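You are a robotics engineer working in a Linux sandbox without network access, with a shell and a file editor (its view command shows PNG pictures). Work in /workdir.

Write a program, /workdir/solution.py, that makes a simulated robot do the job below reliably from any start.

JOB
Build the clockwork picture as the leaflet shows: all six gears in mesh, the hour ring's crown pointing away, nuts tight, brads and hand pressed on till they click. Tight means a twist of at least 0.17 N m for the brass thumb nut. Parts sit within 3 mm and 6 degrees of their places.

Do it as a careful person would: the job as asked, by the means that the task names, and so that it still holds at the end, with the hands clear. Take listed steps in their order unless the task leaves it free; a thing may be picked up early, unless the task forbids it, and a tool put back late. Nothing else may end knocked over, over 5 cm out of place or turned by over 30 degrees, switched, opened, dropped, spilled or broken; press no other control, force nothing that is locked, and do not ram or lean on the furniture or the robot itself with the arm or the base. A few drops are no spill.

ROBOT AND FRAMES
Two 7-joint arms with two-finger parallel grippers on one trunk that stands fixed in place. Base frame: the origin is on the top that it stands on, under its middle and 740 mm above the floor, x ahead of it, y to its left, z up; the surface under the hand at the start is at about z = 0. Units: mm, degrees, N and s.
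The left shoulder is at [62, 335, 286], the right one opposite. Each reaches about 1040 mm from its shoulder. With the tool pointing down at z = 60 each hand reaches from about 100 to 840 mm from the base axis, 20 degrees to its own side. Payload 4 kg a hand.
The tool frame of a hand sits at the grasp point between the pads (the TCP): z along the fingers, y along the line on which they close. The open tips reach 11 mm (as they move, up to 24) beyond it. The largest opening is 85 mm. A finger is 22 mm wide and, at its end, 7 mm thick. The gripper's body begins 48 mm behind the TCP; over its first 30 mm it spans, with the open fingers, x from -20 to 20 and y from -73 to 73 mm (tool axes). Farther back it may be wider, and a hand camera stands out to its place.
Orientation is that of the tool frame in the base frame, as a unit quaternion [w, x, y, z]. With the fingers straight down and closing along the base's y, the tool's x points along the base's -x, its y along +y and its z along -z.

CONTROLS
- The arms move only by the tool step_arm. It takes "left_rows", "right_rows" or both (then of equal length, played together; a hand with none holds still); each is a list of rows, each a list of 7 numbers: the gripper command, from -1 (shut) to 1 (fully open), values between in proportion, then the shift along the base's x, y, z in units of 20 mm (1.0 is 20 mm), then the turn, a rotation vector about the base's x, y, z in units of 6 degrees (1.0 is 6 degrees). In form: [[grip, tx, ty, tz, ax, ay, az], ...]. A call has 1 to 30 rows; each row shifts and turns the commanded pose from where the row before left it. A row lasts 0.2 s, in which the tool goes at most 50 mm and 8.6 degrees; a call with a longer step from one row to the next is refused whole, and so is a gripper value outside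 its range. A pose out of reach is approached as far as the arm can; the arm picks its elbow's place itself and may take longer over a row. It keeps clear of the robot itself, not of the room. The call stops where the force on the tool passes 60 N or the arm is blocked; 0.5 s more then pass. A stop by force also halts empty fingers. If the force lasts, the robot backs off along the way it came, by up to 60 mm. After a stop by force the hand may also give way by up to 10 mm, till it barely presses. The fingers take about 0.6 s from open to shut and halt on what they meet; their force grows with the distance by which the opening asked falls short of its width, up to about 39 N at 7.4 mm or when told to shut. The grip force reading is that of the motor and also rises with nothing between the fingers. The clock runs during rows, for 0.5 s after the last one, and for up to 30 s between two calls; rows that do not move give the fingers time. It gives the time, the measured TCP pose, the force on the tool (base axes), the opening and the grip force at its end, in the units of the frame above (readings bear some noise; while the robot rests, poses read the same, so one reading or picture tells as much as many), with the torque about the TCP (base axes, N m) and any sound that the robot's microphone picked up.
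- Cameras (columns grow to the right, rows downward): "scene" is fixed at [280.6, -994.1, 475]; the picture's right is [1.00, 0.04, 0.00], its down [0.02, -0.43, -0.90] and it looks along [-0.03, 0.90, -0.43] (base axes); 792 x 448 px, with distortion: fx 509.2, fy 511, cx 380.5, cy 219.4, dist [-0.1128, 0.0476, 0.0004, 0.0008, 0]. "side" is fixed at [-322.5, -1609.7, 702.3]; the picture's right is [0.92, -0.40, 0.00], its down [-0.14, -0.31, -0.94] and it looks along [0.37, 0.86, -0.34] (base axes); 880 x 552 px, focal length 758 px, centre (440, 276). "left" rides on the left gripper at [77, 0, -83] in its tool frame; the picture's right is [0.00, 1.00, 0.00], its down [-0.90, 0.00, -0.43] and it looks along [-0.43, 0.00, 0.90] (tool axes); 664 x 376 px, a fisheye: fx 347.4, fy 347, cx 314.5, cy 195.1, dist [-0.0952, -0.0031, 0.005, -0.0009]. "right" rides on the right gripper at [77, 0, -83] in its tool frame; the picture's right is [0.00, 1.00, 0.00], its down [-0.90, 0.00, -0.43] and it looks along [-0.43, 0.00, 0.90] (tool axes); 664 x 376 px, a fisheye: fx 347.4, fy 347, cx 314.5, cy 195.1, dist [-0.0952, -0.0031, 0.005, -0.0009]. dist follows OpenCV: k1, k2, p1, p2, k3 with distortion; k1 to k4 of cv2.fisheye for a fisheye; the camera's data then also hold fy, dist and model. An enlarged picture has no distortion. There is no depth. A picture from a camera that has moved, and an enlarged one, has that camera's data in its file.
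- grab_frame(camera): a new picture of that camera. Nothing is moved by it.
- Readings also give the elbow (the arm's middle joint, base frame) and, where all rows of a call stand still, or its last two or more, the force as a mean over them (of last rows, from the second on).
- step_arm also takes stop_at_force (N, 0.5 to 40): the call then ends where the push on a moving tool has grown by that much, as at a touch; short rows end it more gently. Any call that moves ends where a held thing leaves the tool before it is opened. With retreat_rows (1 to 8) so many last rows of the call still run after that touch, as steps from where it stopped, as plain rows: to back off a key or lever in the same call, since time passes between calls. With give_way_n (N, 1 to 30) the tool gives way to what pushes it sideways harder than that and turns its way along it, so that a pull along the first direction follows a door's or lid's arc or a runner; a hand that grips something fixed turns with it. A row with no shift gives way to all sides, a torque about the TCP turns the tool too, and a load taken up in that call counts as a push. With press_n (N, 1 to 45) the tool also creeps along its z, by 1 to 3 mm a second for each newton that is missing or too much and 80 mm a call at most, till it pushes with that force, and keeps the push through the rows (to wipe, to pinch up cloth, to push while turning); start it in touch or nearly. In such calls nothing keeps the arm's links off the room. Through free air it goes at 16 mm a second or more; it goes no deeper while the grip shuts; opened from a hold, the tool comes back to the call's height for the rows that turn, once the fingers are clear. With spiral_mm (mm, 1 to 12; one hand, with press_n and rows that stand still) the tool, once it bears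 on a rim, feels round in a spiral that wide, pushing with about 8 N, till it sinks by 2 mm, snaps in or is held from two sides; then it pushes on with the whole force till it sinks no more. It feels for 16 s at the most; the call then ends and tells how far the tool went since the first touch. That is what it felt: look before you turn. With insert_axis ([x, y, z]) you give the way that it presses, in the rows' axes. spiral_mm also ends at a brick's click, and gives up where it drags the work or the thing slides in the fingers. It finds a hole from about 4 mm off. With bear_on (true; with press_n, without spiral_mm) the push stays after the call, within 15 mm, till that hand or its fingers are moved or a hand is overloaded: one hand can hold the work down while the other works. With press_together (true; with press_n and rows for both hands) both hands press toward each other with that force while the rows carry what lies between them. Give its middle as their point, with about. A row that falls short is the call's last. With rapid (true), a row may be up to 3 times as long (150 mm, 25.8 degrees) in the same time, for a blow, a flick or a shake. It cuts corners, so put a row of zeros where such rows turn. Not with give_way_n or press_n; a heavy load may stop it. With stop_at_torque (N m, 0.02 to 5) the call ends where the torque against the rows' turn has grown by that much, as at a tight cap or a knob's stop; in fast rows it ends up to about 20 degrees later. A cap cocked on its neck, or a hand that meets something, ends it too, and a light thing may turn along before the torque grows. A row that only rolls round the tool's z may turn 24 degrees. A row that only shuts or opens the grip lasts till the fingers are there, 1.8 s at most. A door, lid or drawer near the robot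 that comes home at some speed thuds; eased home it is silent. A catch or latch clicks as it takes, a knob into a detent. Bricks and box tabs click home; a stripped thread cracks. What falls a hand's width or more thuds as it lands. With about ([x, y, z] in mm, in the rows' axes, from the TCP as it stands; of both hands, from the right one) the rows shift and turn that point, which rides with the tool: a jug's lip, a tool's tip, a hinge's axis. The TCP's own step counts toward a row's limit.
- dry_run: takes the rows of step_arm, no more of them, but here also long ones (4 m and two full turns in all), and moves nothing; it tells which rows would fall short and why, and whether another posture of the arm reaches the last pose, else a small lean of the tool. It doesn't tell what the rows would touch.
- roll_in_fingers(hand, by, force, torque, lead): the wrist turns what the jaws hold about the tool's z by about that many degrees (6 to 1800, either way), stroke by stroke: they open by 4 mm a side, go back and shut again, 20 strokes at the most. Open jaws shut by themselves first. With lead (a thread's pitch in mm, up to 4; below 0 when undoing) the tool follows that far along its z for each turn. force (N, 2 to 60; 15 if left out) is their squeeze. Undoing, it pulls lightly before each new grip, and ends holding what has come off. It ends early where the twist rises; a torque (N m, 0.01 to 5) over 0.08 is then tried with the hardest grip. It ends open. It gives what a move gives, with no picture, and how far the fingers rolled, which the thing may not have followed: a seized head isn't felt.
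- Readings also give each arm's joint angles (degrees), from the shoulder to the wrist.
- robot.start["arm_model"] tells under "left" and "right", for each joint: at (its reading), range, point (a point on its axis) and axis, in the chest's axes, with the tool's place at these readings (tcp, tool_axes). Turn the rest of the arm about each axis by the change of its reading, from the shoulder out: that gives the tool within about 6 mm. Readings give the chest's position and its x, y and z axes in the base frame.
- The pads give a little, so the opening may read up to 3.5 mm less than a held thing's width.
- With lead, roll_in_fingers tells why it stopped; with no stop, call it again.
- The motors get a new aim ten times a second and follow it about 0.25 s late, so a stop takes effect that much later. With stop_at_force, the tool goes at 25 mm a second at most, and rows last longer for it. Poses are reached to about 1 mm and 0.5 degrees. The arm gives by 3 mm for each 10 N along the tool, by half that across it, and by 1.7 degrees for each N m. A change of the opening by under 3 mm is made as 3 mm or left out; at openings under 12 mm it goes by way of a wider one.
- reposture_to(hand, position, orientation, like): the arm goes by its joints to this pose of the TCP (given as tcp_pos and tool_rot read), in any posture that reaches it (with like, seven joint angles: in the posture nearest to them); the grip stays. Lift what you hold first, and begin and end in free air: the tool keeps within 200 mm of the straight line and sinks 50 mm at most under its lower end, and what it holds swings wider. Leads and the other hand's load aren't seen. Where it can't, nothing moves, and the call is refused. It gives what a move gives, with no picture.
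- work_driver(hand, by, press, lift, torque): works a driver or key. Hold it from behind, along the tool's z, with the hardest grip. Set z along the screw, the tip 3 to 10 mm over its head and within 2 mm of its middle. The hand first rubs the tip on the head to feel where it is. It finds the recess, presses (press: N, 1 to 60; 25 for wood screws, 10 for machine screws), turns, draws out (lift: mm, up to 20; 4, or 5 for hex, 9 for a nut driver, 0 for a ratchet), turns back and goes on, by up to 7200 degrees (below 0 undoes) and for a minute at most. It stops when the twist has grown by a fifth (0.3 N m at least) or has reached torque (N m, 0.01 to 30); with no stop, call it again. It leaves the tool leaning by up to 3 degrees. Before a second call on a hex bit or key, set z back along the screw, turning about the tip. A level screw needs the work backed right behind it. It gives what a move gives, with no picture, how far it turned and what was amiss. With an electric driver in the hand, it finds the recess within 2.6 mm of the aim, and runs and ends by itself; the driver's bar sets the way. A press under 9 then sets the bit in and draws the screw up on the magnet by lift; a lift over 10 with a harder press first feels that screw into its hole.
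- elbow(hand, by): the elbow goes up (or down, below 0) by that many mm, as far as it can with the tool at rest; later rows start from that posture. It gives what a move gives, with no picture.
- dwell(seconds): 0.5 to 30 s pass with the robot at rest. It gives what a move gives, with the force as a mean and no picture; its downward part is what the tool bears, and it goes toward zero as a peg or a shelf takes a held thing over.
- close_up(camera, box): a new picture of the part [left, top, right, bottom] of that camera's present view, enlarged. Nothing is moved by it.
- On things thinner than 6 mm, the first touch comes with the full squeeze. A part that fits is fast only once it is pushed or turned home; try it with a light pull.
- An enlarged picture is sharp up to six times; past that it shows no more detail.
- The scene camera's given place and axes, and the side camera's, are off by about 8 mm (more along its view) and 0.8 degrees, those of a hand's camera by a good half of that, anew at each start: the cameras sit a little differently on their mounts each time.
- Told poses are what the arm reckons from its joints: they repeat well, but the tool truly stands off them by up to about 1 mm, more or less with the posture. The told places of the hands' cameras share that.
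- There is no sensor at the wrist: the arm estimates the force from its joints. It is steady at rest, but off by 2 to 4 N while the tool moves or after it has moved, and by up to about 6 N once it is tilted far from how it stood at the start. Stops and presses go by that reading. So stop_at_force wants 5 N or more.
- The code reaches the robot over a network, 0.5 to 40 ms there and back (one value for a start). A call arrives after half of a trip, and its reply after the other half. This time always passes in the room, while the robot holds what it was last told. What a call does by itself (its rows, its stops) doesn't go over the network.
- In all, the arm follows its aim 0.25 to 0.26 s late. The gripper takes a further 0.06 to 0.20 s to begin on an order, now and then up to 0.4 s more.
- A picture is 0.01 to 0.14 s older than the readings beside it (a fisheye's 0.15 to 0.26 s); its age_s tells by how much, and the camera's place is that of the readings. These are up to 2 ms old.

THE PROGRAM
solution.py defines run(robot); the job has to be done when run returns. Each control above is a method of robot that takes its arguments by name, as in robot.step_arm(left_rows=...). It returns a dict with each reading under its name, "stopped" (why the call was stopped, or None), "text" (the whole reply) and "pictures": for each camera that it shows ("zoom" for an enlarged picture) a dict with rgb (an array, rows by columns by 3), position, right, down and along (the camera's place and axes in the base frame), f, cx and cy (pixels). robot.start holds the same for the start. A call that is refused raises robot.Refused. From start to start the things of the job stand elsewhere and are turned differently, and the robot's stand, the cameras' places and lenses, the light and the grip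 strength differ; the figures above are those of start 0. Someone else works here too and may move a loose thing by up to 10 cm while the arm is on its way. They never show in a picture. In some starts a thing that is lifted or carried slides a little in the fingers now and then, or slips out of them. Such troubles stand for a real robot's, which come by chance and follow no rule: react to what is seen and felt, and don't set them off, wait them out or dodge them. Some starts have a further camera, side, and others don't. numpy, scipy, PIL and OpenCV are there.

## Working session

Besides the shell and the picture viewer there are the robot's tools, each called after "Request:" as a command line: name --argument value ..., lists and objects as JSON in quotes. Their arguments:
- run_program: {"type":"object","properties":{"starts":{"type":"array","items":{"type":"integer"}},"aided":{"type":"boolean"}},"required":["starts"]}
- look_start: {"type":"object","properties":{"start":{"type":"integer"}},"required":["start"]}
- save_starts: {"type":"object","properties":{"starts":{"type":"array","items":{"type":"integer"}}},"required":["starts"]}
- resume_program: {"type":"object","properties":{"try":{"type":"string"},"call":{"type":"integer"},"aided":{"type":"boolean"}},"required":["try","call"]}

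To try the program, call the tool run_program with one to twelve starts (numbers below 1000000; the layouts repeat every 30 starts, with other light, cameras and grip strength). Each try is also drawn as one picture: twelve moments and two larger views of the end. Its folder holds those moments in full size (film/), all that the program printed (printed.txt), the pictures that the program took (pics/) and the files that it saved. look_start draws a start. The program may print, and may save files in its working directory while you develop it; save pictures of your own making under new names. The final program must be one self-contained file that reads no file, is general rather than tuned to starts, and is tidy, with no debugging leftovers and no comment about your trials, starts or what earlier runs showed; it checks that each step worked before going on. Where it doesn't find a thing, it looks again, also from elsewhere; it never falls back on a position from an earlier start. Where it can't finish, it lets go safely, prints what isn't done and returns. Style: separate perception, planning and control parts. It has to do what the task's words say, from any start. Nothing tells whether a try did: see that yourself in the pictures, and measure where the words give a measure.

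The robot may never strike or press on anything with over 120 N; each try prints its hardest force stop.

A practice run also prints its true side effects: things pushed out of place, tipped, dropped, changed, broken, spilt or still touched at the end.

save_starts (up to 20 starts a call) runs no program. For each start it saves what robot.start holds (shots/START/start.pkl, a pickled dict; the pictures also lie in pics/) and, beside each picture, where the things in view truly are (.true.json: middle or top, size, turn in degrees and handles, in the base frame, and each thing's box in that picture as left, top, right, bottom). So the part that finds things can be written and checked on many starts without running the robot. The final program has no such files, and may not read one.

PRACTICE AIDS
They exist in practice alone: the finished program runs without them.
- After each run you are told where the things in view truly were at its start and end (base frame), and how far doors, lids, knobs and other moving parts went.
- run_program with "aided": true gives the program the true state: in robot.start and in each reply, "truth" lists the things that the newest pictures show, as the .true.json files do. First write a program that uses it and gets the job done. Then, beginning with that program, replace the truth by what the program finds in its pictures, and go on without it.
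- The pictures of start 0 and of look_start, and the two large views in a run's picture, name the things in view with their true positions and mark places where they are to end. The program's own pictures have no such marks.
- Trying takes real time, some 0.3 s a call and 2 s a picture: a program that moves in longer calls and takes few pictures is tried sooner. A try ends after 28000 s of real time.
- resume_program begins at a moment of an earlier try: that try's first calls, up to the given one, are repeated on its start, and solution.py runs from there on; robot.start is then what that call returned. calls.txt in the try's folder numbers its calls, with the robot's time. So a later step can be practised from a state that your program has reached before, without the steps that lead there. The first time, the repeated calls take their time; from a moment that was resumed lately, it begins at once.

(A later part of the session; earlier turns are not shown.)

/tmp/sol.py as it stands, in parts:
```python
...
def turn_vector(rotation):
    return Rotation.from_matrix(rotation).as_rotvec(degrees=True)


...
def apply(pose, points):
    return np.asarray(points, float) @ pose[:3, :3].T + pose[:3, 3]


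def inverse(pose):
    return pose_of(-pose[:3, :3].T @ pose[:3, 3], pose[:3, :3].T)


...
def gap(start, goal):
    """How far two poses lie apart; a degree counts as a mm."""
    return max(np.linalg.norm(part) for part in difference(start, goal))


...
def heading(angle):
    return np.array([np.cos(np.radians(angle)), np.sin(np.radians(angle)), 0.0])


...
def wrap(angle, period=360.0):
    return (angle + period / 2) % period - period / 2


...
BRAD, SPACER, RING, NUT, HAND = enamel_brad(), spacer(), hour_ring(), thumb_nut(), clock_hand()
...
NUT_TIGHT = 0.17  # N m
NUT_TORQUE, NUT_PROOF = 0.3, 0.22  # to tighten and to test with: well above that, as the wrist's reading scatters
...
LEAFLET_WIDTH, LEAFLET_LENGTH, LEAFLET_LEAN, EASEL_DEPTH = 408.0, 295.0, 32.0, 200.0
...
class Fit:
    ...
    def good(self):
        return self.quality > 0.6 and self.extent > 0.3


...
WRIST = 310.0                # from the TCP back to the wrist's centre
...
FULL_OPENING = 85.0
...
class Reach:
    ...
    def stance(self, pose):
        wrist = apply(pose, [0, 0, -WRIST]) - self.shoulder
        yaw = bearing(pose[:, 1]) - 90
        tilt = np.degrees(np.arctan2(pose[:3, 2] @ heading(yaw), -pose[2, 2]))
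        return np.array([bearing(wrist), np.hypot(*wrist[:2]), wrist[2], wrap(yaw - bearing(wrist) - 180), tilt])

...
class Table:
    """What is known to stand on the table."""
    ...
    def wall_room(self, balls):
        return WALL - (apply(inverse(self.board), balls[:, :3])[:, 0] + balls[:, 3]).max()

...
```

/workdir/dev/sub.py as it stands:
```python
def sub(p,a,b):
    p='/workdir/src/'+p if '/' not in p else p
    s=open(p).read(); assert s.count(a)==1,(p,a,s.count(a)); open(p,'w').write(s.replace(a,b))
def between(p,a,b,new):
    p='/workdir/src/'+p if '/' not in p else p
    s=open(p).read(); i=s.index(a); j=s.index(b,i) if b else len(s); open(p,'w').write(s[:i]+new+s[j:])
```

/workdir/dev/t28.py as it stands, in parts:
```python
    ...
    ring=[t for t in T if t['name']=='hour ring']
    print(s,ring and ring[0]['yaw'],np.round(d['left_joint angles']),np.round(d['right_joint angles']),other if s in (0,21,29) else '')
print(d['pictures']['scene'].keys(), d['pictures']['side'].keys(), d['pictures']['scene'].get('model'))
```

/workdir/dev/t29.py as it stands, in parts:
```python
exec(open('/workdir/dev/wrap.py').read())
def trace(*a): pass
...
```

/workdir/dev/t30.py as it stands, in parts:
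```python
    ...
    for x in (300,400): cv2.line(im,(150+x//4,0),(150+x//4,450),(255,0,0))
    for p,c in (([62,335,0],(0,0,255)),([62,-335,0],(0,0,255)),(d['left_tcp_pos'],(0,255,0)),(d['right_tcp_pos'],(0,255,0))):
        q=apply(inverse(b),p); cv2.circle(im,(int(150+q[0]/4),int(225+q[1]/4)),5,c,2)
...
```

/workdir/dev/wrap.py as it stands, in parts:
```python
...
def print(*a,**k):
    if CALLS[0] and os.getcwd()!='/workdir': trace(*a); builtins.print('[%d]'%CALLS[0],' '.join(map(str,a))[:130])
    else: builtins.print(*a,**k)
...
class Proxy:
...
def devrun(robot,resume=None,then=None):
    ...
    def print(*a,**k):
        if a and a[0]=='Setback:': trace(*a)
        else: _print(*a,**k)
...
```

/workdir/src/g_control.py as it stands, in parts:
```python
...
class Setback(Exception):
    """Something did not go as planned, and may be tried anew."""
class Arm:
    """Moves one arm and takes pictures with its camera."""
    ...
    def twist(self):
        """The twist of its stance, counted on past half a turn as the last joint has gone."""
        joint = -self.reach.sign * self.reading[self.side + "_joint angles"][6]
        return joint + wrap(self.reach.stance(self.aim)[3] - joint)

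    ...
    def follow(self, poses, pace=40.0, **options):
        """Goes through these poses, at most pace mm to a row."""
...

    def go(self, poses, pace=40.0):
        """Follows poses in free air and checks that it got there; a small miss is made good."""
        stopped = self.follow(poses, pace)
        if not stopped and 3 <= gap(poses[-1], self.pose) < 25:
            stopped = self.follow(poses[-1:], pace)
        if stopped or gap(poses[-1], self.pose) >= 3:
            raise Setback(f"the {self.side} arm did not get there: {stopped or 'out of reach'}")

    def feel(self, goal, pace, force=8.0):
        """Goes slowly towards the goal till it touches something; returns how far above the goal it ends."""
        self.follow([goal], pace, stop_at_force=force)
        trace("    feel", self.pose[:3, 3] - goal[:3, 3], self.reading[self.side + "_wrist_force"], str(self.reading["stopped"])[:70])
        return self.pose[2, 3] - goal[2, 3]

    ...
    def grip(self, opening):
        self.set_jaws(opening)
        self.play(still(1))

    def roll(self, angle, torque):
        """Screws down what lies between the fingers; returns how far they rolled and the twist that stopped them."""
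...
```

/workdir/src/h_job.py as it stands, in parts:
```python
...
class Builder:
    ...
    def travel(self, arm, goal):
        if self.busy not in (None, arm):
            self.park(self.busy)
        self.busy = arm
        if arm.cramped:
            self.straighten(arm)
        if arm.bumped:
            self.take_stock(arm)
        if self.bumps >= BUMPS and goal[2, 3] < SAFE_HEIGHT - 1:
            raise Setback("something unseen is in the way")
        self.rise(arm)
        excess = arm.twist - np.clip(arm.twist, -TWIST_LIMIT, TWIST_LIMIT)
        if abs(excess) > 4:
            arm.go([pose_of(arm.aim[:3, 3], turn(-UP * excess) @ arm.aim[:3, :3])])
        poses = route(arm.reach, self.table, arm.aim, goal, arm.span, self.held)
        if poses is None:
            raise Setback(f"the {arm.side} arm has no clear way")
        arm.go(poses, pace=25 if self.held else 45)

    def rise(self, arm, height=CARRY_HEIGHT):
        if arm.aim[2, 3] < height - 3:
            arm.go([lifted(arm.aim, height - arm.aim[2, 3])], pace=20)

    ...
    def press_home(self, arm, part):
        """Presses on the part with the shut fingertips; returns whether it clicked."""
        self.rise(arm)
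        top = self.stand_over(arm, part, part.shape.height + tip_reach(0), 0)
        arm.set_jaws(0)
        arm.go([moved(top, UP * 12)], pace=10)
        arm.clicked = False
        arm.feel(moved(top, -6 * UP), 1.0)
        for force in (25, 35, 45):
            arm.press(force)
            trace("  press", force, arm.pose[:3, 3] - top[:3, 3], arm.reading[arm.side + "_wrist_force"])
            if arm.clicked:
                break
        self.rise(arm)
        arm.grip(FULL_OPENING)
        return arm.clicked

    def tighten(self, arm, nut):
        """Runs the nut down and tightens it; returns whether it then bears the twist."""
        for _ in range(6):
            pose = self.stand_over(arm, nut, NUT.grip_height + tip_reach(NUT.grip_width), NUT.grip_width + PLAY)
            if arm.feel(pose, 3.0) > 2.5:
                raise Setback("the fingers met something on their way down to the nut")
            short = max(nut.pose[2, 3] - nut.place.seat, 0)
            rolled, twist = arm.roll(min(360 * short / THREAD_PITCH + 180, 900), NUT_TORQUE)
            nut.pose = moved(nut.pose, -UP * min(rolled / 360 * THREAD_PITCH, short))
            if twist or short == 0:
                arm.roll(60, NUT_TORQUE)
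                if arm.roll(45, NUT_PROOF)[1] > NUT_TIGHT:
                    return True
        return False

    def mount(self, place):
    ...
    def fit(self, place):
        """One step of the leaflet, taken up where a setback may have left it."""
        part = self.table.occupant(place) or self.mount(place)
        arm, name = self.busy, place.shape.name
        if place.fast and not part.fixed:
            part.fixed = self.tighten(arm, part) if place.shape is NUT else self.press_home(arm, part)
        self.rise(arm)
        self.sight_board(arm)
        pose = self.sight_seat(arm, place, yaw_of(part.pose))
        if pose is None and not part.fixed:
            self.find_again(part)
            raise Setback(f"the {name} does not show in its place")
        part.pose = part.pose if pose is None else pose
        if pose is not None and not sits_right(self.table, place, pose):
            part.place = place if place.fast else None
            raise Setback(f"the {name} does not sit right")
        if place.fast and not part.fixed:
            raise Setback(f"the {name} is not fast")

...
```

```bash
cd /workdir && ls runs | tail -4 && grep -n "" runs/056_start21/trace.txt | sed -n '/step 16/,$p' | cut -c1-230 | head -50; sed -n 505,530p runs/056_start21/calls.txt; grep -n "skipped\|MISS\|leaflet\|mount\|found" runs/056_start2[19]/trace.txt | cut -c1-220
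```

```text
053_start28
053_start29
056_start21
056_start29
298:[495] == step 16 clock hand t 1322.6
299:[500]   lies clock hand right [ 103.07  110.6     0.02    0.05    0.01 -124.65] 0.82 0.82 [ 84.58 441.88  51.    -9.45  -0.01]
300:[502]     feel [ 0.24  0.2  -0.02] [-3.6, -1.4, 2.1] None
301:[503]   opening 16.0 [ 0.34  0.2  -0.02]
302:[504]   held [-0.23 -0.24 26.88] [-0.27  0.43 -0.06 -0.01  0.02  0.62] 0.86 0.46
303:[507]   board [364.51 201.47  18.11  -0.01   0.05 -44.43]
304:[508]   held [-0.5   0.19 26.82] [-0.08  0.07 -0.08 -0.02  1.38 -1.56] 0.76 0.44
305:[510]     feel [0.11 0.07 1.5 ] [-2.0, -0.3, 3.4] None
306:[510]   short 0.5
307:[514]     heard snap
308:[514]     feel [0.25 0.56 4.71] [-0.6, -1.6, 6.4] None
309:[515]   press 25 [ 0.55  1.16 -1.59] [-4.8, -7.1, 24.6]
310:[517] Setback: the right arm did not get there: out of reach
311:[517] == setback t 1364.9
312:[520]     feel [0.45 0.76 5.01] [-3.4, -1.1, 2.8] stopped in row 19 (right hand): the force on the tool changed by as mu
313:[521]   press 25 [ 0.75  1.46 -1.69] [-6.2, -6.4, 23.7]
314:[522]   press 35 [ 0.85  1.66 -1.79] [-8.6, -10.8, 34.6]
315:[523]   press 45 [ 1.05  2.56 -1.79] [-10.8, -15.0, 45.4]
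316:[525] Setback: the right arm did not get there: out of reach
317:[525] == setback t 1378.2
318:[528]     feel [0.15 0.06 4.81] [-2.2, -2.0, 2.5] stopped in row 18 (right hand): the force on the tool changed by as mu
319:[529]   press 25 [ 0.75  1.06 -1.69] [-4.4, -8.4, 25.5]
320:[530]   press 35 [ 1.15  1.56 -1.59] [-5.4, -11.5, 35.2]
321:[531]   press 45 [ 1.25  1.66 -1.69] [-6.9, -13.2, 45.5]
322:[533] Setback: the right arm did not get there: out of reach
323:[533] == setback t 1391.4
324:[536]     feel [0.05 0.76 5.11] [-2.3, -0.7, 2.7] stopped in row 20 (right hand): the force on the tool changed by as mu
325:[537]   press 25 [ 0.75  1.86 -1.69] [-6.4, -7.0, 25.1]
326:[538]   press 35 [ 0.85  2.06 -1.79] [-8.6, -10.8, 34.6]
327:[539]   press 45 [ 1.15  2.66 -1.79] [-10.2, -12.5, 44.8]
328:[541] Setback: the right arm did not get there: out of reach
329:[541] == setback t 1404.9
330:[544]     feel [0.55 0.86 4.81] [-4.4, -1.9, 7.3] None
331:[545]   press 25 [ 0.85  1.36 -1.59] [-7.3, -7.0, 24.3]
332:[546]   press 35 [ 0.95  2.16 -1.59] [-9.2, -10.9, 35.0]
333:[547]   press 45 [ 1.15  2.46 -1.69] [-11.4, -14.1, 45.8]
334:[549] Setback: the right arm did not get there: out of reach
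335:[549] == setback t 1418.5
336:[552]     feel [0.05 0.26 4.61] [-2.2, -4.0, 8.9] None
337:[553]   press 25 [-0.05  0.26 -1.69] [-4.0, -7.8, 25.0]
338:[554]   press 35 [-0.05  0.26 -1.79] [-6.1, -11.6, 34.5]
339:[555]   press 45 [ 0.75  1.56 -1.89] [-9.7, -14.9, 44.1]
340:[557] Setback: the right arm did not get there: out of reach
341:[557] == setback t 1432.0
342:[560]     feel [0.15 0.56 4.71] [-3.1, -0.8, 7.7] None
343:[561]   press 25 [ 0.65  1.26 -1.49] [-6.2, -6.6, 24.7]
344:[562]   press 35 [ 1.05  1.86 -1.79] [-6.9, -9.5, 34.0]
345:[563]   press 45 [ 1.05  1.96 -1.89] [-9.4, -12.6, 44.5]
346:[565] Setback: the right arm did not get there: out of reach
347:[565] == setback t 1445.6
505 1343.7 s step_arm
506 1349.0 s step_arm
507 1349.0 s close_up
508 1349.1 s close_up
509 1350.3 s step_arm
510 1353.3 s step_arm
511 1354.2 s step_arm
512 1355.5 s step_arm
513 1356.6 s step_arm
514 1361.1 s step_arm
515 1362.7 s step_arm
516 1363.8 s step_arm
517 1364.9 s step_arm
518 1366.0 s step_arm
519 1367.1 s step_arm
520 1371.4 s step_arm
521 1372.9 s step_arm
522 1374.4 s step_arm
523 1375.9 s step_arm
524 1377.1 s step_arm
525 1378.2 s step_arm
526 1379.3 s step_arm
527 1380.4 s step_arm
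528 1384.6 s step_arm
529 1386.1 s step_arm
530 1387.6 s step_arm
runs/056_start21/trace.txt:1:[24] leaflet 1.59
runs/056_start21/trace.txt:2:[32] mount [  1.01   0.23 -14.25  -0.09   0.85  -0.06] [364.12 201.35  18.     0.     0.   -44.66] 0.08 [22, 21, 22, 20]
runs/056_start21/trace.txt:3:[32] leaflet 1.81
runs/056_start21/trace.txt:28:[79] mount [ 4.42  0.97  0.33 -0.37 -0.33 -0.34] [364.52 202.21  18.     0.     0.   -45.09] 0.07 [22, 20, 22, 18]
runs/056_start21/trace.txt:29:[79] leaflet 1.94
runs/056_start21/trace.txt:57:[122] found 17 [509.84 150.46   0.     0.     0.   -33.09]
runs/056_start29/trace.txt:1:[28] leaflet 1.7
runs/056_start29/trace.txt:2:[36] mount [-2.54 -3.17  1.41  0.21  0.23 -0.17] [ 364.03 -271.7    18.      0.      0.     45.43] 0.06 [22, 16, 22, 15]
runs/056_start29/trace.txt:3:[36] leaflet 1.77
runs/056_start29/trace.txt:29:[86] mount [ 1.27 -2.27  5.98  0.21 -0.03  0.07] [ 364.12 -272.21   18.      0.      0.     44.5 ] 0.07 [22, 19, 22, 20]
runs/056_start29/trace.txt:30:[86] leaflet 1.9
runs/056_start29/trace.txt:51:[119] found 16 [ 440.82 -104.28    0.      0.      0.     42.5 ]
```

View /workdir/runs/056_start21/film.png

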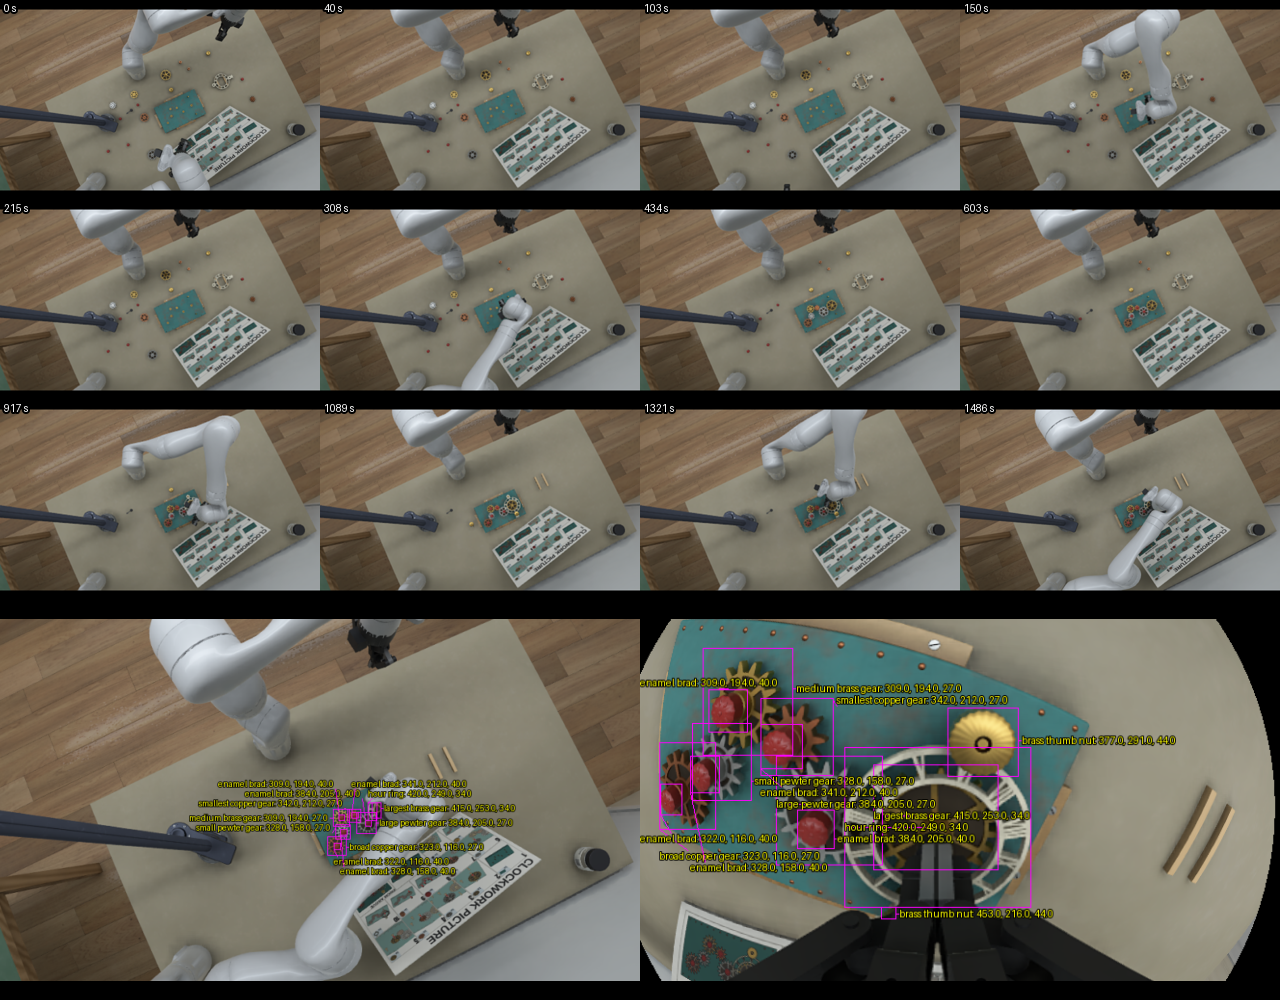

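```bash
cd /workdir && cat > solution.py <<'E'
exec(open('/workdir/dev/wrap.py').read())
def run(robot):
    old=Arm.note
    def note(self,reading,as_aimed=False):
        if CALLS[0]>=511: builtins.print(CALLS[0],'aim',self.aim[:3,3],np.round(turn_vector(self.aim[:3,:3]@DOWN),1),'->',reading['right_tcp_pos'],reading['right_tool_rot'],reading['right_wrist_force'],reading['right_joint angles'],reading['stopped'], reading['text'][:200].replace('\n',' | ') if CALLS[0]>=516 else '')
        if CALLS[0]>=519: raise KeyboardInterrupt
        return old(self,reading,as_aimed)
    Arm.note=note
    try: devrun(robot,('056_start21',495))
    except KeyboardInterrupt: pass
E
```

```text
(no output)
```

Request:
resume_program --try "056_start21" --call 495 --aided true

```text
start 21: the program ran to its end; ended at 1366 s after 24 calls; force stops 0; side effects: none; picture: runs/057_start21/film.png
truly, at the start (base frame, mm): largest brass gear middle [220.0, 369.0, 14.0], turned -60.0 degrees; large pewter gear middle [302.0, -84.0, 7.0], turned -163.0 degrees; smallest copper gear middle [748.0, 411.0, 7.0], turned -20.0 degrees; medium brass gear middle [86.0, 201.0, 7.0], turned -136.0 degrees; small pewter gear middle [-8.0, 101.0, 7.0], turned 92.0 degrees; broad copper gear middle [187.0, 98.0, 7.0], turned -113.0 degrees; copper spacer middle [333.0, 448.0, 7.0], turned -145.0 degrees; copper spacer middle [274.0, 469.0, 7.0], turned 126.0 degrees; hour ring middle [542.0, 450.0, 12.0], turned -45.0 degrees; enamel brad middle [153.0, -79.0, 6.0], turned 24.0 degrees; enamel brad middle [59.0, -153.0, 6.0], turned 143.0 degrees; enamel brad middle [127.0, 152.0, 6.0], turned -75.0 degrees; enamel brad middle [60.0, 44.0, 6.0], turned -2.0 degrees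; enamel brad middle [653.0, 503.0, 6.0], turned -114.0 degrees; brass thumb nut middle [278.0, 298.0, 7.0], turned 137.0 degrees; brass thumb nut middle [412.0, 578.0, 7.0], turned 32.0 degrees
truly, at the end (base frame, mm): largest brass gear middle [415.0, 253.0, 34.0], turned 96.0 degrees; large pewter gear middle [384.0, 204.0, 27.0], turned -37.0 degrees; smallest copper gear middle [341.0, 212.0, 27.0], turned 22.0 degrees; medium brass gear middle [309.0, 193.0, 27.0], turned -28.0 degrees; small pewter gear middle [328.0, 157.0, 27.0], turned 92.0 degrees; broad copper gear middle [323.0, 115.0, 27.0], turned -25.0 degrees; copper spacer middle [452.0, 216.0, 25.0], turned -126.0 degrees; copper spacer middle [378.0, 290.0, 25.0], turned 137.0 degrees; hour ring middle [420.0, 248.0, 34.0], turned -135.0 degrees; enamel brad middle [383.0, 204.0, 40.0], turned -45.0 degrees; enamel brad middle [341.0, 211.0, 40.0], turned -61.0 degrees; enamel brad middle [309.0, 193.0, 40.0], turned 149.0 degrees; enamel brad middle [322.0, 115.0, 40.0], turned -45.0 degrees; enamel brad middle [328.0, 157.0, 40.0], turned -179.0 degrees; brass thumb nut middle [377.0, 290.0, 44.0], turned 164.0 degrees; brass thumb nut middle [452.0, 215.0, 44.0], turned 72.0 degrees
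511 aim [414.77 252.75  79.41] [ -0.2  -1.1 -25.6] -> [414.9, 252.8, 80.1] [0.008, 0.221, 0.975, -0.001] [-2.7, -1.1, -0.8] [44.3, 74.3, -63.7, 39.8, 60.9, 86.3, 75.0] None 
512 aim [414.77 252.75  68.41] [ -0.2  -1.1 -25.6] -> [414.8, 252.6, 69.6] [0.008, 0.221, 0.975, -0.001] [-1.3, -0.9, 5.2] [44.1, 75.0, -63.3, 40.5, 61.0, 85.2, 74.7] None 
513 aim [414.78 252.72  68.6 ] [ -0.2  -1.1 -25.6] -> [414.8, 253.0, 68.4] [0.008, 0.221, 0.975, -0.001] [-1.9, -0.5, 1.1] [44.1, 75.1, -63.2, 40.6, 61.0, 85.1, 74.7] None 
514 aim [414.78 252.77  92.  ] [ -0.2  -1.  -25.6] -> [414.2, 253.1, 91.8] [0.008, 0.221, 0.975, -0.001] [-2.2, -1.8, 1.6] [44.6, 73.4, -63.2, 39.0, 60.0, 87.3, 75.6] None 
515 aim [415.1  252.68  89.05] [  0.    0.  -25.6] -> [415.3, 252.5, 89.2] [0.003, 0.221, 0.975, 0.0] [-2.2, -0.6, 0.9] [44.2, 73.7, -63.5, 39.0, 59.6, 87.0, 75.9] None 
516 aim [415.1  252.68  71.05] [  0.    0.  -25.6] -> [415.5, 253.3, 76.3] [0.004, 0.222, 0.975, 0.001] [-2.3, -2.4, 5.1] [44.0, 74.5, -62.9, 39.9, 59.8, 85.5, 75.4] None clock: 1362.1 | left_tcp_pos: [227.0, 529.6, 333.9] | left_tool_rot: [-0.003, 0.906, 0.424, -0.001] | left_wrist_force: [-1.5, 0.4, 0.8] | left_mean force: [-1.53, 0.38, 0.78] | left_torque: [0.1, -0.26, -0.02]
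517 aim [415.5 253.3  76.3] [  0.1  -0.5 -25.7] -> [415.7, 253.7, 76.0] [0.004, 0.222, 0.975, 0.005] [-5.5, -7.9, 24.4] [43.8, 74.3, -62.7, 40.5, 59.6, 84.9, 75.2] None clock: 1363.6 | left_tcp_pos: [226.9, 529.6, 334.1] | left_tool_rot: [-0.003, 0.906, 0.424, -0.001] | left_wrist_force: [-1.6, 0.4, 0.7] | left_mean force: [-1.55, 0.39, 0.78] | left_torque: [0.1, -0.26, -0.03]
518 aim [415.7 253.7  92. ] [  0.6  -0.5 -25.7] -> [415.5, 253.4, 76.3] [0.003, 0.221, 0.975, 0.001] [-2.1, -3.3, 5.9] [44.1, 74.3, -62.4, 39.8, 59.1, 85.4, 75.7] None clock: 1364.7 | left_tcp_pos: [227.0, 529.6, 333.9] | left_tool_rot: [-0.003, 0.906, 0.424, -0.001] | left_wrist_force: [-1.6, 0.7, 0.7] | left_mean force: [-1.62, 0.6, 0.78] | left_torque: [0.09, -0.3, -0.07] | 
519 aim [415.7 253.7  92. ] [  0.6  -0.5 -25.7] -> [415.5, 252.7, 87.8] [0.0, 0.221, 0.975, 0.005] [-0.5, -2.9, 0.7] [43.8, 73.3, -62.6, 39.9, 58.5, 85.8, 75.9] None clock: 1365.9 | left_tcp_pos: [227.0, 529.7, 333.9] | left_tool_rot: [-0.003, 0.906, 0.424, -0.001] | left_wrist_force: [-1.6, 0.6, 0.7] | left_mean force: [-1.59, 0.61, 0.74] | left_torque: [0.09, -0.27, -0.06
```

```bash
cd /workdir && cat > /tmp/e.py <<'E'
exec(open('/workdir/dev/sub.py').read())
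between('g_control.py','    def go(self','    def feel(','''    def go(self, poses, pace=40.0):
        """Follows poses in free air and checks that it got there; small misses, as a press leaves, are made good."""
        for path in [poses] + [poses[-1:]] * 4:
            stopped = self.follow(path, pace)
            miss = gap(poses[-1], self.pose)
            if stopped or not 3 <= miss < 25:
                break
        if stopped or miss >= 3:
            raise Setback(f"the {self.side} arm did not get there: {stopped or 'out of reach'}")

''')
sub('h_job.py','''        """Presses on the part with the shut fingertips; returns whether it clicked."""''','''        """Presses on the part with the shut fingertips till it clicks."""''')
sub('h_job.py','''        self.rise(arm)
        arm.grip(FULL_OPENING)
        return arm.clicked
''','''        part.fixed = arm.clicked
        self.rise(arm)
        arm.grip(FULL_OPENING)
''')
sub('h_job.py','''"""Runs the nut down and tightens it; returns whether it then bears the twist."""''','''"""Runs the nut down and tightens it till it bears the twist."""''')
sub('h_job.py','''                if arm.roll(45, NUT_PROOF)[1] > NUT_TIGHT:
                    return True
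        return False
''','''                nut.fixed = arm.roll(45, NUT_PROOF)[1] > NUT_TIGHT
            if nut.fixed:
                break
''')
sub('h_job.py','''            part.fixed = self.tighten(arm, part) if place.shape is NUT else self.press_home(arm, part)
''','''            fasten = self.tighten if place.shape is NUT else self.press_home
            fasten(arm, part)
''')
open('/workdir/dev/wrap.py','a').write('''
def watch_links():
    """practice only: how near the links come to the wall and the leaflet"""
    old=Arm.note; worst={}
    def note(self,reading,as_aimed=False):
        r=old(self,reading,as_aimed); t=TABLE[0]
        if t is not None and t.board is not None:
            e=np.array(reading[self.side+'_elbow']); w=apply(self.pose,[0,0,-WRIST]); s=self.reach.shoulder
            pts=np.vstack([np.linspace(s,e,9),np.linspace(e,w,7)]); balls=np.c_[pts,np.full(len(pts),50.)]
            vals={'wall':t.wall_room(balls),'swivel':-abs(reading[self.side+'_joint angles'][2])}
            if t.leaflet is not None:
                x,y,z=apply(inverse(t.leaflet),pts).T; c,sn=heading(LEAFLET_LEAN)[:2]
                vals['leaflet']=np.max([z*sn-x*c,np.abs(y)-LEAFLET_WIDTH/2,z-LEAFLET_LENGTH*c,x-EASEL_DEPTH],axis=0).min()-50
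            with open('links.txt','a') as f: builtins.print(CALLS[0],self.side,np.round(self.reach.stance(self.pose)),reading[self.side+'_joint angles'],e,{k:round(v) for k,v in vals.items()},file=f)
            for k,v in vals.items():
                if CALLS[0]>12 or k!='swivel': worst[self.side,k]=min(worst.get((self.side,k),(999,0)),(round(v),CALLS[0]))
        return r
    Arm.note=note; oldinit=Table.__init__
    def init(self,*a): oldinit(self,*a); TABLE[0]=self
    Table.__init__=init
    return worst
TABLE=[None]
''')
E
python /tmp/e.py && cat > solution.py <<'E'
exec(open('/workdir/dev/wrap.py').read())
def run(robot):
    worst=watch_links()
    devrun(robot)
    builtins.print(worst)
E
python dev/build.py /tmp/sol.py; sed -n 1,60p runs/056_start29/trace.txt | cut -c1-170; grep -n "blob" runs/056_start29/trace.txt | sed -n '46,$p' | cut -c1-170
```

```text
1999 lines; long: [] []
[28] leaflet 1.7
[36] mount [-2.54 -3.17  1.41  0.21  0.23 -0.17] [ 364.03 -271.7    18.      0.      0.     45.43] 0.06 [22, 16, 22, 15]
[36] leaflet 1.77
[39]     blob [225.56 -40.63] 32.94 largest brass gear [224.75 -41.65  -0.05  -0.12   0.13  -7.26]
[40]     blob [197.73 125.18] 19.42 brass thumb nut [195.11 125.59   0.04   0.01   0.01   3.75]
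[41]     blob [141.57  71.02] 18.03 brass thumb nut [140.64  71.91   0.02   0.01   0.01  -5.42]
[42]     blob [127.93  23.43] 10.86 enamel brad [127.41  22.9    0.01   0.     0.01 -12.75]
[43]     blob [ 247.06 -136.8 ] 12.81 copper spacer [ 247.66 -137.39   -0.     -0.01   -0.      0.  ]
[44]     blob [116.63 -93.93] 69.58 hour ring [120.19 -99.16   9.51   0.25  -0.15 135.36]
[45]     blob [ 227.71 -291.8 ] 12.53 copper spacer [ 229.73 -288.01   -0.01   -0.02    0.     -2.29]
[46]     blob [ 553.24 -276.62] 12.67 enamel brad [ 553.61 -281.02   -0.01   -0.     -0.    -15.26]
[47]     blob [ 256.78 -397.65] 28.16 broad copper gear [ 256.24 -400.66   -0.02    0.01   -0.01   -1.95]
[48]     blob [ 323.24 -491.21] 15.81 enamel brad [ 322.6  -491.86   -0.     -0.05   -0.01    7.86]
[51]     blob [ 557.46 -418.75] 21.95 clock hand [ 561.55 -410.55   -0.01    0.01    0.06 -104.85]
[52]     blob [ 122.65 -332.89] 11.4 None None
[53]     blob [ 503.64 -503.3 ] 13.89 enamel brad [ 504.17 -503.57   -0.02   -0.01    0.01   10.87]
[54]     blob [ 424.37 -633.13] 29.52 large pewter gear [ 423.8  -639.56    0.01    0.01   -0.      2.74]
[55]     blob [ 211.24 -680.4 ] 70.99 None None
[58]     blob [ 656.18 -381.25] 15.81 enamel brad [ 657.85 -378.61   -0.01    0.     -0.03    4.28]
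[61]     blob [ 526.31 -223.82] 20.1 None None
[62]     blob [ 558.71 -744.11] 24.54 medium brass gear [ 559.29 -746.65   -0.03    0.04    0.02   -3.  ]
[63]     blob [ 710.49 -149.45] 60.44 None None
[66]     blob [ 375.46 -829.85] 50.44 None None
[67]     blob [167.45 -80.82] 13.42 None None
[68]     blob [ 791.46 -315.19] 20.25 small pewter gear [ 796.2  -313.67   -0.02    0.      0.     -0.27]
[69]     blob [ 963.8  -383.91] 29.41 None None
[76]     blob [ 986.93 -364.72] 41.21 None None
[77]     blob [1037.24 -370.64] 58.73 None None
[86] mount [ 1.27 -2.27  5.98  0.21 -0.03  0.07] [ 364.12 -272.21   18.      0.      0.     44.5 ] 0.07 [22, 19, 22, 20]
[86] leaflet 1.9
[90]     blob [ 119.01 -322.38] 22.8 None None
[91]     blob [251.05 380.76] 43.93 None None
[94]     blob [221.62 412.13] 68.96 None None
[95]     blob [121.42 -48.04] 27.2 None None
[96]     blob [ 74.24 457.98] 63.63 None None
[99]     blob [220.2  410.73] 68.41 None None
[100]     blob [120.73 -45.91] 25.0 None None
[101]     blob [50.6  22.54] 54.76 None None
[102]     blob [ 74.24 457.98] 63.63 None None
[105]     blob [208.59 135.76] 12.04 brass thumb nut [197.86 127.19   0.    -0.     0.01   2.8 ]
[106]     blob [266.32 281.04] 7.92 None None
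[107]     blob [122.1  -50.16] 27.8 None None
[108]     blob [249.85 404.82] 48.76 None None
[109]     blob [129.22 357.79] 35.61 None None
[112]     blob [125.63 -50.9 ] 37.12 None None
[113]     blob [-199.93  159.15] 82.15 None None
[116]     blob [152.98  83.92] 12.04 brass thumb nut [141.93  73.89  -0.01   0.02  -0.02  -6.49]
[117]     blob [139.29 -50.86] 19.74 None None
[118]     blob [-143.34  241.38] 65.39 None None
[119]     blob [-253.7   155.37] 69.38 None None
[119] found 16 [ 440.82 -104.28    0.      0.      0.     42.5 ]
[119] == step 0 largest brass gear t 210.6
[123]   lies largest brass gear left [225.26 -42.35  -0.14  -0.05   0.02  -8.25] 0.8 0.8 [ -65.95  406.     55.94 -121.3    -0.12]
[125]     feel [ 0.38 -0.02  1.14] [1.1, -1.4, -0.4] None
[126]   opening 15.7 [ 0.48 -0.12  1.24]
[127]   held [ 0.49  0.12 33.14] [-0.06 -0.13  0.08 -0.04 -0.11  0.02] 0.79 0.52
[130]   board [ 363.87 -272.72   17.99   -0.02   -0.03   44.46]
[131]   held [ 0.43 -0.01 33.22] [-0.22 -0.36  0.04 -0.01 -0.04  0.06] 0.74 0.48
[133]     feel [0.2  0.49 1.49] [1.1, -1.4, -1.5] None
[133]   short 0.49
76:[158]     blob [119.05 -49.07] 27.46 None None
78:[159]     blob [ 116.89 -319.21] 25.5 None None
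79:[160]     blob [234.07 439.57] 93.55 None None
```

```bash
cd /workdir && sed -n 73,125p runs/056_start29/trace.txt | cut -c1-200; ls runs/056_start29/pics | grep -v json | grep -v zoom | tr '\n' ' ' | cut -c1-1200
```

```text
[154]   seat [-0.31 -0.17  0.02 -0.02 -0.22  0.12] 0.91 0.88
[154] == step 2 smallest copper gear t 284.4
[158]       fits smallest copper gear [(40, 108, 11, 0.33, 0.33), (91, -88, 17, 0.29, 0.29), (40, -133, 11, 0.28, 0.28), (20, -138, 6, 0.28, 0.28)]
[158]     blob [119.05 -49.07] 27.46 None None
[159]       fits smallest copper gear [(88, -142, 16, 0.21, 0.21), (39, 134, 11, 0.21, 0.21), (41, 2, 11, 0.2, 0.2), (179, 135, 14, 0.16, 0.16)]
[159]     blob [ 116.89 -319.21] 25.5 None None
[160]     blob [234.07 439.57] 93.55 None None
[160]     covered []
[160]     spots [([37.0, 72.0], 0.79), ([-169.0, 199.0], 0.7), ([-215.0, 160.0], 0.63), ([-147.0, 218.0], 0.62)]
[161]       fits smallest copper gear [(0, -29, 0, 0.98, 0.98), (0, -55, 1, 0.97, 0.97), (0, 15, 1, 0.95, 0.95), (0, -55, 1, 0.95, 0.95)]
[161]     picked [ 42.59  72.57  -0.02   0.01   0.02 -14.68]
[164]   lies smallest copper gear right [ 41.43  71.39  -0.06   0.     0.05 -13.67] 0.94 0.94 [ 80.2  516.86  21.09 -34.88  28.  ]
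[166]     feel [-0.32 -0.2   0.15] [1.1, -0.1, 0.5] None
[167]   opening 16.1 [-0.32 -0.1   0.15]
[167]   resting [214.06 -82.28   3.  ] 0.0 [ 58.54 440.07  21.99   0.46  27.71]
[171]     feel [0.19 0.1  1.94] [2.1, 1.7, 4.1] None
[175]   lies smallest copper gear right [214.14 -81.86  -0.04   0.    -0.01  -0.53] 0.95 0.95 [ 58.16 291.84  56.   121.84   0.  ]
[177]     feel [ 0.26 -0.04  0.34] [1.1, 1.7, -2.9] None
[178]   opening 15.7 [ 0.26 -0.04  0.34]
[179]   held [ 0.32 -0.09 32.24] [ 0.11  0.15  0.03  0.01 -0.01 -0.1 ] 0.94 0.58
[183]   board [ 363.96 -272.47   17.99    0.02   -0.04   45.44]
[184]   held [ 0.43  0.07 32.26] [ 0.11 -0.08  0.21 -0.02 -0.24 -0.28] 0.98 0.61
[186]     feel [-0.1   0.15  0.66] [3.1, 2.2, 2.4] None
[186]   short -0.34
[189]   board [ 363.95 -272.16   17.87    0.05   -0.     45.43]
[190]   seat [-0.02 -0.32 -0.62 -0.   -0.33  0.17] 0.9 0.9
[190] == step 3 medium brass gear t 367.7
[192]   lies medium brass gear right [ 556.37 -748.2    -0.08    0.05    0.01   -2.98] 0.93 0.93 [-39.85 650.33  55.97  -3.15   0.04]
[194]     feel [ 0.02  0.13 -0.92] [2.6, 1.9, 0.0] None
[195]   opening 16.1 [ 0.12  0.13 -0.92]
[196]   held [-0.08  0.19 30.98] [ 0.16 -0.21  0.22  0.03  0.13 -0.  ] 0.92 0.56
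[199]   board [ 363.78 -272.29   18.01    0.04    0.     45.41]
[200]   held [ 0.08 -0.02 31.2 ] [-0.39  0.09  0.35  0.04 -0.32 -0.  ] 0.96 0.58
[202]     feel [-0.29 -0.25  0.77] [1.7, -0.4, 3.1] None
[202]   short -0.23
[205]   board [ 363.69 -272.38   18.05    0.05    0.     45.4 ]
[206]   seat [-0.07 -0.09 -0.27  0.19  0.21  0.11] 0.92 0.92
[206] == step 4 small pewter gear t 396.2
[208]   lies small pewter gear right [ 797.1  -318.28   -0.12    0.01   -0.01   -0.29] 0.94 0.94 [  1.43 674.13  50.34  -1.69 -12.  ]
[210]     feel [-0.27  0.19 -0.51] [1.7, 2.4, 2.7] None
[211]   opening 14.7 [-0.27  0.29 -0.41]
[211]   resting [ 618.54 -313.01    3.  ] 0.0 [ -1.46 503.61  49.9   31.27 -12.04]
[215]     feel [ 0.57 -0.05  1.98] [-1.0, 2.0, 4.9] None
[219]   lies small pewter gear right [ 618.31 -313.53   -0.1     0.     -0.01   38.77] 0.92 0.92 [  1.76 558.7   56.   -71.76   0.  ]
[221]     feel [ 0.09  0.23 -0.6 ] [1.1, 0.5, 0.6] None
[222]   opening 15.7 [ 0.09  0.23 -0.5 ]
[223]   held [ 0.08  0.24 31.4 ] [-0.01 -0.07  0.13 -0.02 -0.02  0.26] 0.96 0.57
[226]   board [ 363.9  -272.42   17.99    0.04    0.02   45.41]
[227]   held [ 0.07  0.16 31.54] [-0.49 -0.23  0.51 -0.01 -0.45  0.1 ] 0.96 0.56
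[229]     feel [-0.72  0.09  0.71] [-0.3, -0.1, 3.7] None
[229]   short -0.29
[232]   board [ 364.08 -272.48   18.06   -0.     -0.01   45.42]
[233]   seat [ 0.34  0.65 -0.34  0.2  -0.08 -0.43] 0.91 0.91
000_left.png 000_right.png 000_scene.png 000_side.png 001_left.png 002_right.png 008_scene.png 009_left.png 010_right.png 021_left.png 024_left.png 026_left.png 030_right.png 033_right.png 035_right.png 048_right.png 061_right.png 070_right.png 073_right.png 079_right.png 086_right.png 088_right.png 091_right.png 109_left.png 113_left.png 119_left.png 125_left.png 133_left.png 137_left.png 185_left.png 
```

Request:
run_program --starts '[51,59,81,89]' --aided true

```text
start 51: the program ran to its end; ended at 1384 s after 522 calls; force stops 0; side effects: none; picture: runs/058_start51/film.png
truly, at the start (base frame, mm): largest brass gear middle [220.0, 369.0, 14.0], turned -60.0 degrees; large pewter gear middle [302.0, -84.0, 7.0], turned -163.0 degrees; smallest copper gear middle [748.0, 411.0, 7.0], turned -20.0 degrees; medium brass gear middle [86.0, 201.0, 7.0], turned -136.0 degrees; small pewter gear middle [-8.0, 101.0, 7.0], turned 92.0 degrees; broad copper gear middle [187.0, 98.0, 7.0], turned -113.0 degrees; copper spacer middle [333.0, 448.0, 7.0], turned -145.0 degrees; copper spacer middle [274.0, 469.0, 7.0], turned 126.0 degrees; hour ring middle [542.0, 450.0, 12.0], turned -45.0 degrees; enamel brad middle [153.0, -79.0, 6.0], turned 24.0 degrees; enamel brad middle [59.0, -153.0, 6.0], turned 143.0 degrees; enamel brad middle [127.0, 152.0, 6.0], turned -75.0 degrees; enamel brad middle [60.0, 44.0, 6.0], turned -2.0 degrees; enamel brad middle [653.0, 503.0, 6.0], turned -114.0 degrees; brass thumb nut middle [278.0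, 298.0, 7.0], turned 137.0 degrees; brass thumb nut middle [412.0, 578.0, 7.0], turned 32.0 degrees
truly, at the end (base frame, mm): largest brass gear middle [415.0, 251.0, 34.0], turned 111.0 degrees; large pewter gear middle [383.0, 203.0, 27.0], turned -33.0 degrees; smallest copper gear middle [341.0, 210.0, 27.0], turned 87.0 degrees; medium brass gear middle [309.0, 192.0, 27.0], turned -49.0 degrees; small pewter gear middle [328.0, 157.0, 27.0], turned 26.0 degrees; broad copper gear middle [322.0, 114.0, 27.0], turned -89.0 degrees; copper spacer middle [452.0, 214.0, 25.0], turned -121.0 degrees; copper spacer middle [377.0, 289.0, 25.0], turned 145.0 degrees; hour ring middle [420.0, 247.0, 34.0], turned -135.0 degrees; enamel brad middle [383.0, 203.0, 40.0], turned -165.0 degrees; enamel brad middle [341.0, 211.0, 40.0], turned -60.0 degrees; enamel brad middle [309.0, 192.0, 40.0], turned -120.0 degrees; enamel brad middle [322.0, 114.0, 40.0], turned 120.0 degrees; enamel brad middle [327.0, 157.0, 40.0], turned -60.0 degrees; brass thumb nut middle [377.0, 289.0, 44.0], turned 170.0 degrees; brass thumb nut middle [452.0, 214.0, 44.0], turned -59.0 degrees
[522] DONE 17
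{('left', 'wall'): (264, 170), ('right', 'wall'): (47, 56), ('left', 'swivel'): (-121, 317), ('right', 'swivel'): (-65, 202), ('right', 'leaflet'): (171, 153), ('left', 'leaflet'): (96, 171)}

start 59: the program ran to its end; ended at 1306 s after 507 calls; force stops 0; side effects: none; picture: runs/058_start59/film.png
truly, at the start (base frame, mm): largest brass gear middle [225.0, -42.0, 14.0], turned -152.0 degrees; large pewter gear middle [421.0, -642.0, 7.0], turned -178.0 degrees; smallest copper gear middle [42.0, 71.0, 7.0], turned -50.0 degrees; medium brass gear middle [556.0, -748.0, 7.0], turned 48.0 degrees; small pewter gear middle [797.0, -318.0, 7.0], turned 149.0 degrees; broad copper gear middle [254.0, -402.0, 7.0], turned -115.0 degrees; copper spacer middle [228.0, -289.0, 7.0], turned -10.0 degrees; copper spacer middle [247.0, -138.0, 7.0], turned 5.0 degrees; hour ring middle [116.0, -94.0, 12.0], turned 45.0 degrees; enamel brad middle [553.0, -284.0, 6.0], turned -17.0 degrees; enamel brad middle [320.0, -494.0, 6.0], turned -174.0 degrees; enamel brad middle [502.0, -506.0, 6.0], turned -19.0 degrees; enamel brad middle [659.0, -382.0, 6.0], turned -56.0 degrees; enamel brad middle [129.0, 23.0, 6.0], turned 166.0 degrees; brass thumb nut middle [197.0, 125.0, 7.0], turned 168.0 degrees; brass thumb nut middle [142.0, 72.0, 7.0], turned -156.0 degrees
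truly, at the end (base frame, mm): largest brass gear middle [313.0, -222.0, 34.0], turned -49.0 degrees; large pewter gear middle [362.0, -254.0, 27.0], turned -6.0 degrees; smallest copper gear middle [355.0, -296.0, 27.0], turned -180.0 degrees; medium brass gear middle [373.0, -328.0, 27.0], turned 140.0 degrees; small pewter gear middle [408.0, -310.0, 27.0], turned -60.0 degrees; broad copper gear middle [451.0, -315.0, 27.0], turned -25.0 degrees; copper spacer middle [275.0, -259.0, 25.0], turned 20.0 degrees; copper spacer middle [351.0, -185.0, 25.0], turned -69.0 degrees; hour ring middle [317.0, -217.0, 34.0], turned -45.0 degrees; enamel brad middle [373.0, -328.0, 40.0], turned 60.0 degrees; enamel brad middle [362.0, -254.0, 40.0], turned -120.0 degrees; enamel brad middle [354.0, -296.0, 40.0], turned 29.0 degrees; enamel brad middle [408.0, -310.0, 40.0], turned 75.0 degrees; enamel brad middle [451.0, -315.0, 40.0], turned 15.0 degrees; brass thumb nut middle [276.0, -259.0, 44.0], turned 115.0 degrees; brass thumb nut middle [351.0, -185.0, 44.0], turned -108.0 degrees
[199] Setback: the right arm did not get there: stopped in row 5 (right hand): the held thing left the tool; the commanded pose is now t
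[507] DONE 17
{('left', 'wall'): (48, 484), ('right', 'wall'): (158, 196), ('left', 'swivel'): (-44, 476), ('right', 'swivel'): (-62, 347), ('right', 'leaflet'): (100, 197), ('left', 'leaflet'): (154, 477)}

start 81: the program ran to its end; ended at 1533 s after 559 calls; force stops 0; side effects: none; picture: runs/058_start81/film.png
truly, at the start (base frame, mm): largest brass gear middle [220.0, 369.0, 14.0], turned -60.0 degrees; large pewter gear middle [302.0, -84.0, 7.0], turned -163.0 degrees; smallest copper gear middle [748.0, 411.0, 7.0], turned -20.0 degrees; medium brass gear middle [86.0, 201.0, 7.0], turned -136.0 degrees; small pewter gear middle [-8.0, 101.0, 7.0], turned 92.0 degrees; broad copper gear middle [187.0, 98.0, 7.0], turned -113.0 degrees; copper spacer middle [333.0, 448.0, 7.0], turned -145.0 degrees; copper spacer middle [274.0, 469.0, 7.0], turned 126.0 degrees; hour ring middle [542.0, 450.0, 12.0], turned -45.0 degrees; enamel brad middle [153.0, -79.0, 6.0], turned 24.0 degrees; enamel brad middle [59.0, -153.0, 6.0], turned 143.0 degrees; enamel brad middle [127.0, 152.0, 6.0], turned -75.0 degrees; enamel brad middle [60.0, 44.0, 6.0], turned -2.0 degrees; enamel brad middle [653.0, 503.0, 6.0], turned -114.0 degrees; brass thumb nut middle [278.0, 298.0, 7.0], turned 137.0 degrees; brass thumb nut middle [412.0, 578.0, 7.0], turned 32.0 degrees
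truly, at the end (base frame, mm): largest brass gear middle [415.0, 253.0, 34.0], turned 54.0 degrees; large pewter gear middle [383.0, 204.0, 27.0], turned -69.0 degrees; smallest copper gear middle [342.0, 211.0, 27.0], turned 117.0 degrees; medium brass gear middle [309.0, 193.0, 27.0], turned -50.0 degrees; small pewter gear middle [328.0, 158.0, 27.0], turned 31.0 degrees; broad copper gear middle [322.0, 115.0, 27.0], turned 128.0 degrees; copper spacer middle [453.0, 215.0, 25.0], turned -126.0 degrees; copper spacer middle [378.0, 291.0, 25.0], turned 154.0 degrees; hour ring middle [420.0, 248.0, 34.0], turned -135.0 degrees; enamel brad middle [384.0, 204.0, 40.0], turned -165.0 degrees; enamel brad middle [341.0, 212.0, 40.0], turned -60.0 degrees; enamel brad middle [309.0, 193.0, 40.0], turned 150.0 degrees; enamel brad middle [322.0, 115.0, 40.0], turned -75.0 degrees; enamel brad middle [327.0, 158.0, 40.0], turned -60.0 degrees; brass thumb nut middle [378.0, 290.0, 44.0], turned 163.0 degrees; brass thumb nut middle [453.0, 215.0, 44.0], turned 30.0 degrees
[129] Setback: the fingers missed the largest brass gear
[135] Setback: the largest brass gear was not where it had been
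[415] Setback: the left arm did not get there: stopped in row 5 (left hand): the held thing left the tool; the commanded pose is now the
[461] Setback: the left arm did not get there: stopped in row 5 (left hand): the held thing left the tool; the commanded pose is now the
[559] DONE 17
{('left', 'wall'): (266, 12), ('right', 'wall'): (48, 57), ('left', 'swivel'): (-127, 440), ('right', 'swivel'): (-72, 233), ('right', 'leaflet'): (170, 168), ('left', 'leaflet'): (96, 186)}

start 89: the program ran to its end; ended at 1340 s after 494 calls; force stops 0; side effects: none; picture: runs/058_start89/film.png
truly, at the start (base frame, mm): largest brass gear middle [225.0, -42.0, 14.0], turned -152.0 degrees; large pewter gear middle [421.0, -642.0, 7.0], turned -178.0 degrees; smallest copper gear middle [42.0, 71.0, 7.0], turned -50.0 degrees; medium brass gear middle [556.0, -748.0, 7.0], turned 48.0 degrees; small pewter gear middle [797.0, -318.0, 7.0], turned 149.0 degrees; broad copper gear middle [254.0, -402.0, 7.0], turned -115.0 degrees; copper spacer middle [228.0, -289.0, 7.0], turned -10.0 degrees; copper spacer middle [247.0, -138.0, 7.0], turned 5.0 degrees; hour ring middle [116.0, -94.0, 12.0], turned 45.0 degrees; enamel brad middle [553.0, -284.0, 6.0], turned -17.0 degrees; enamel brad middle [320.0, -494.0, 6.0], turned -174.0 degrees; enamel brad middle [502.0, -506.0, 6.0], turned -19.0 degrees; enamel brad middle [659.0, -382.0, 6.0], turned -56.0 degrees; enamel brad middle [129.0, 23.0, 6.0], turned 166.0 degrees; brass thumb nut middle [197.0, 125.0, 7.0], turned 168.0 degrees; brass thumb nut middle [142.0, 72.0, 7.0], turned -156.0 degrees
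truly, at the end (base frame, mm): largest brass gear middle [312.0, -222.0, 34.0], turned -39.0 degrees; large pewter gear middle [362.0, -253.0, 27.0], turned 143.0 degrees; smallest copper gear middle [354.0, -296.0, 27.0], turned 18.0 degrees; medium brass gear middle [373.0, -327.0, 27.0], turned 81.0 degrees; small pewter gear middle [408.0, -309.0, 27.0], turned -117.0 degrees; broad copper gear middle [451.0, -314.0, 27.0], turned -3.0 degrees; copper spacer middle [275.0, -260.0, 25.0], turned 21.0 degrees; copper spacer middle [350.0, -185.0, 25.0], turned -54.0 degrees; hour ring middle [317.0, -217.0, 34.0], turned -45.0 degrees; enamel brad middle [373.0, -327.0, 40.0], turned 60.0 degrees; enamel brad middle [361.0, -253.0, 40.0], turned -15.0 degrees; enamel brad middle [354.0, -295.0, 40.0], turned 151.0 degrees; enamel brad middle [408.0, -309.0, 40.0], turned 75.0 degrees; enamel brad middle [451.0, -314.0, 40.0], turned 16.0 degrees; brass thumb nut middle [275.0, -259.0, 44.0], turned 136.0 degrees; brass thumb nut middle [350.0, -184.0, 44.0], turned 76.0 degrees
[494] DONE 17
{('left', 'wall'): (46, 477), ('right', 'wall'): (161, 194), ('left', 'swivel'): (-44, 470), ('right', 'swivel'): (-61, 431), ('right', 'leaflet'): (99, 196), ('left', 'leaflet'): (157, 469)}
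```

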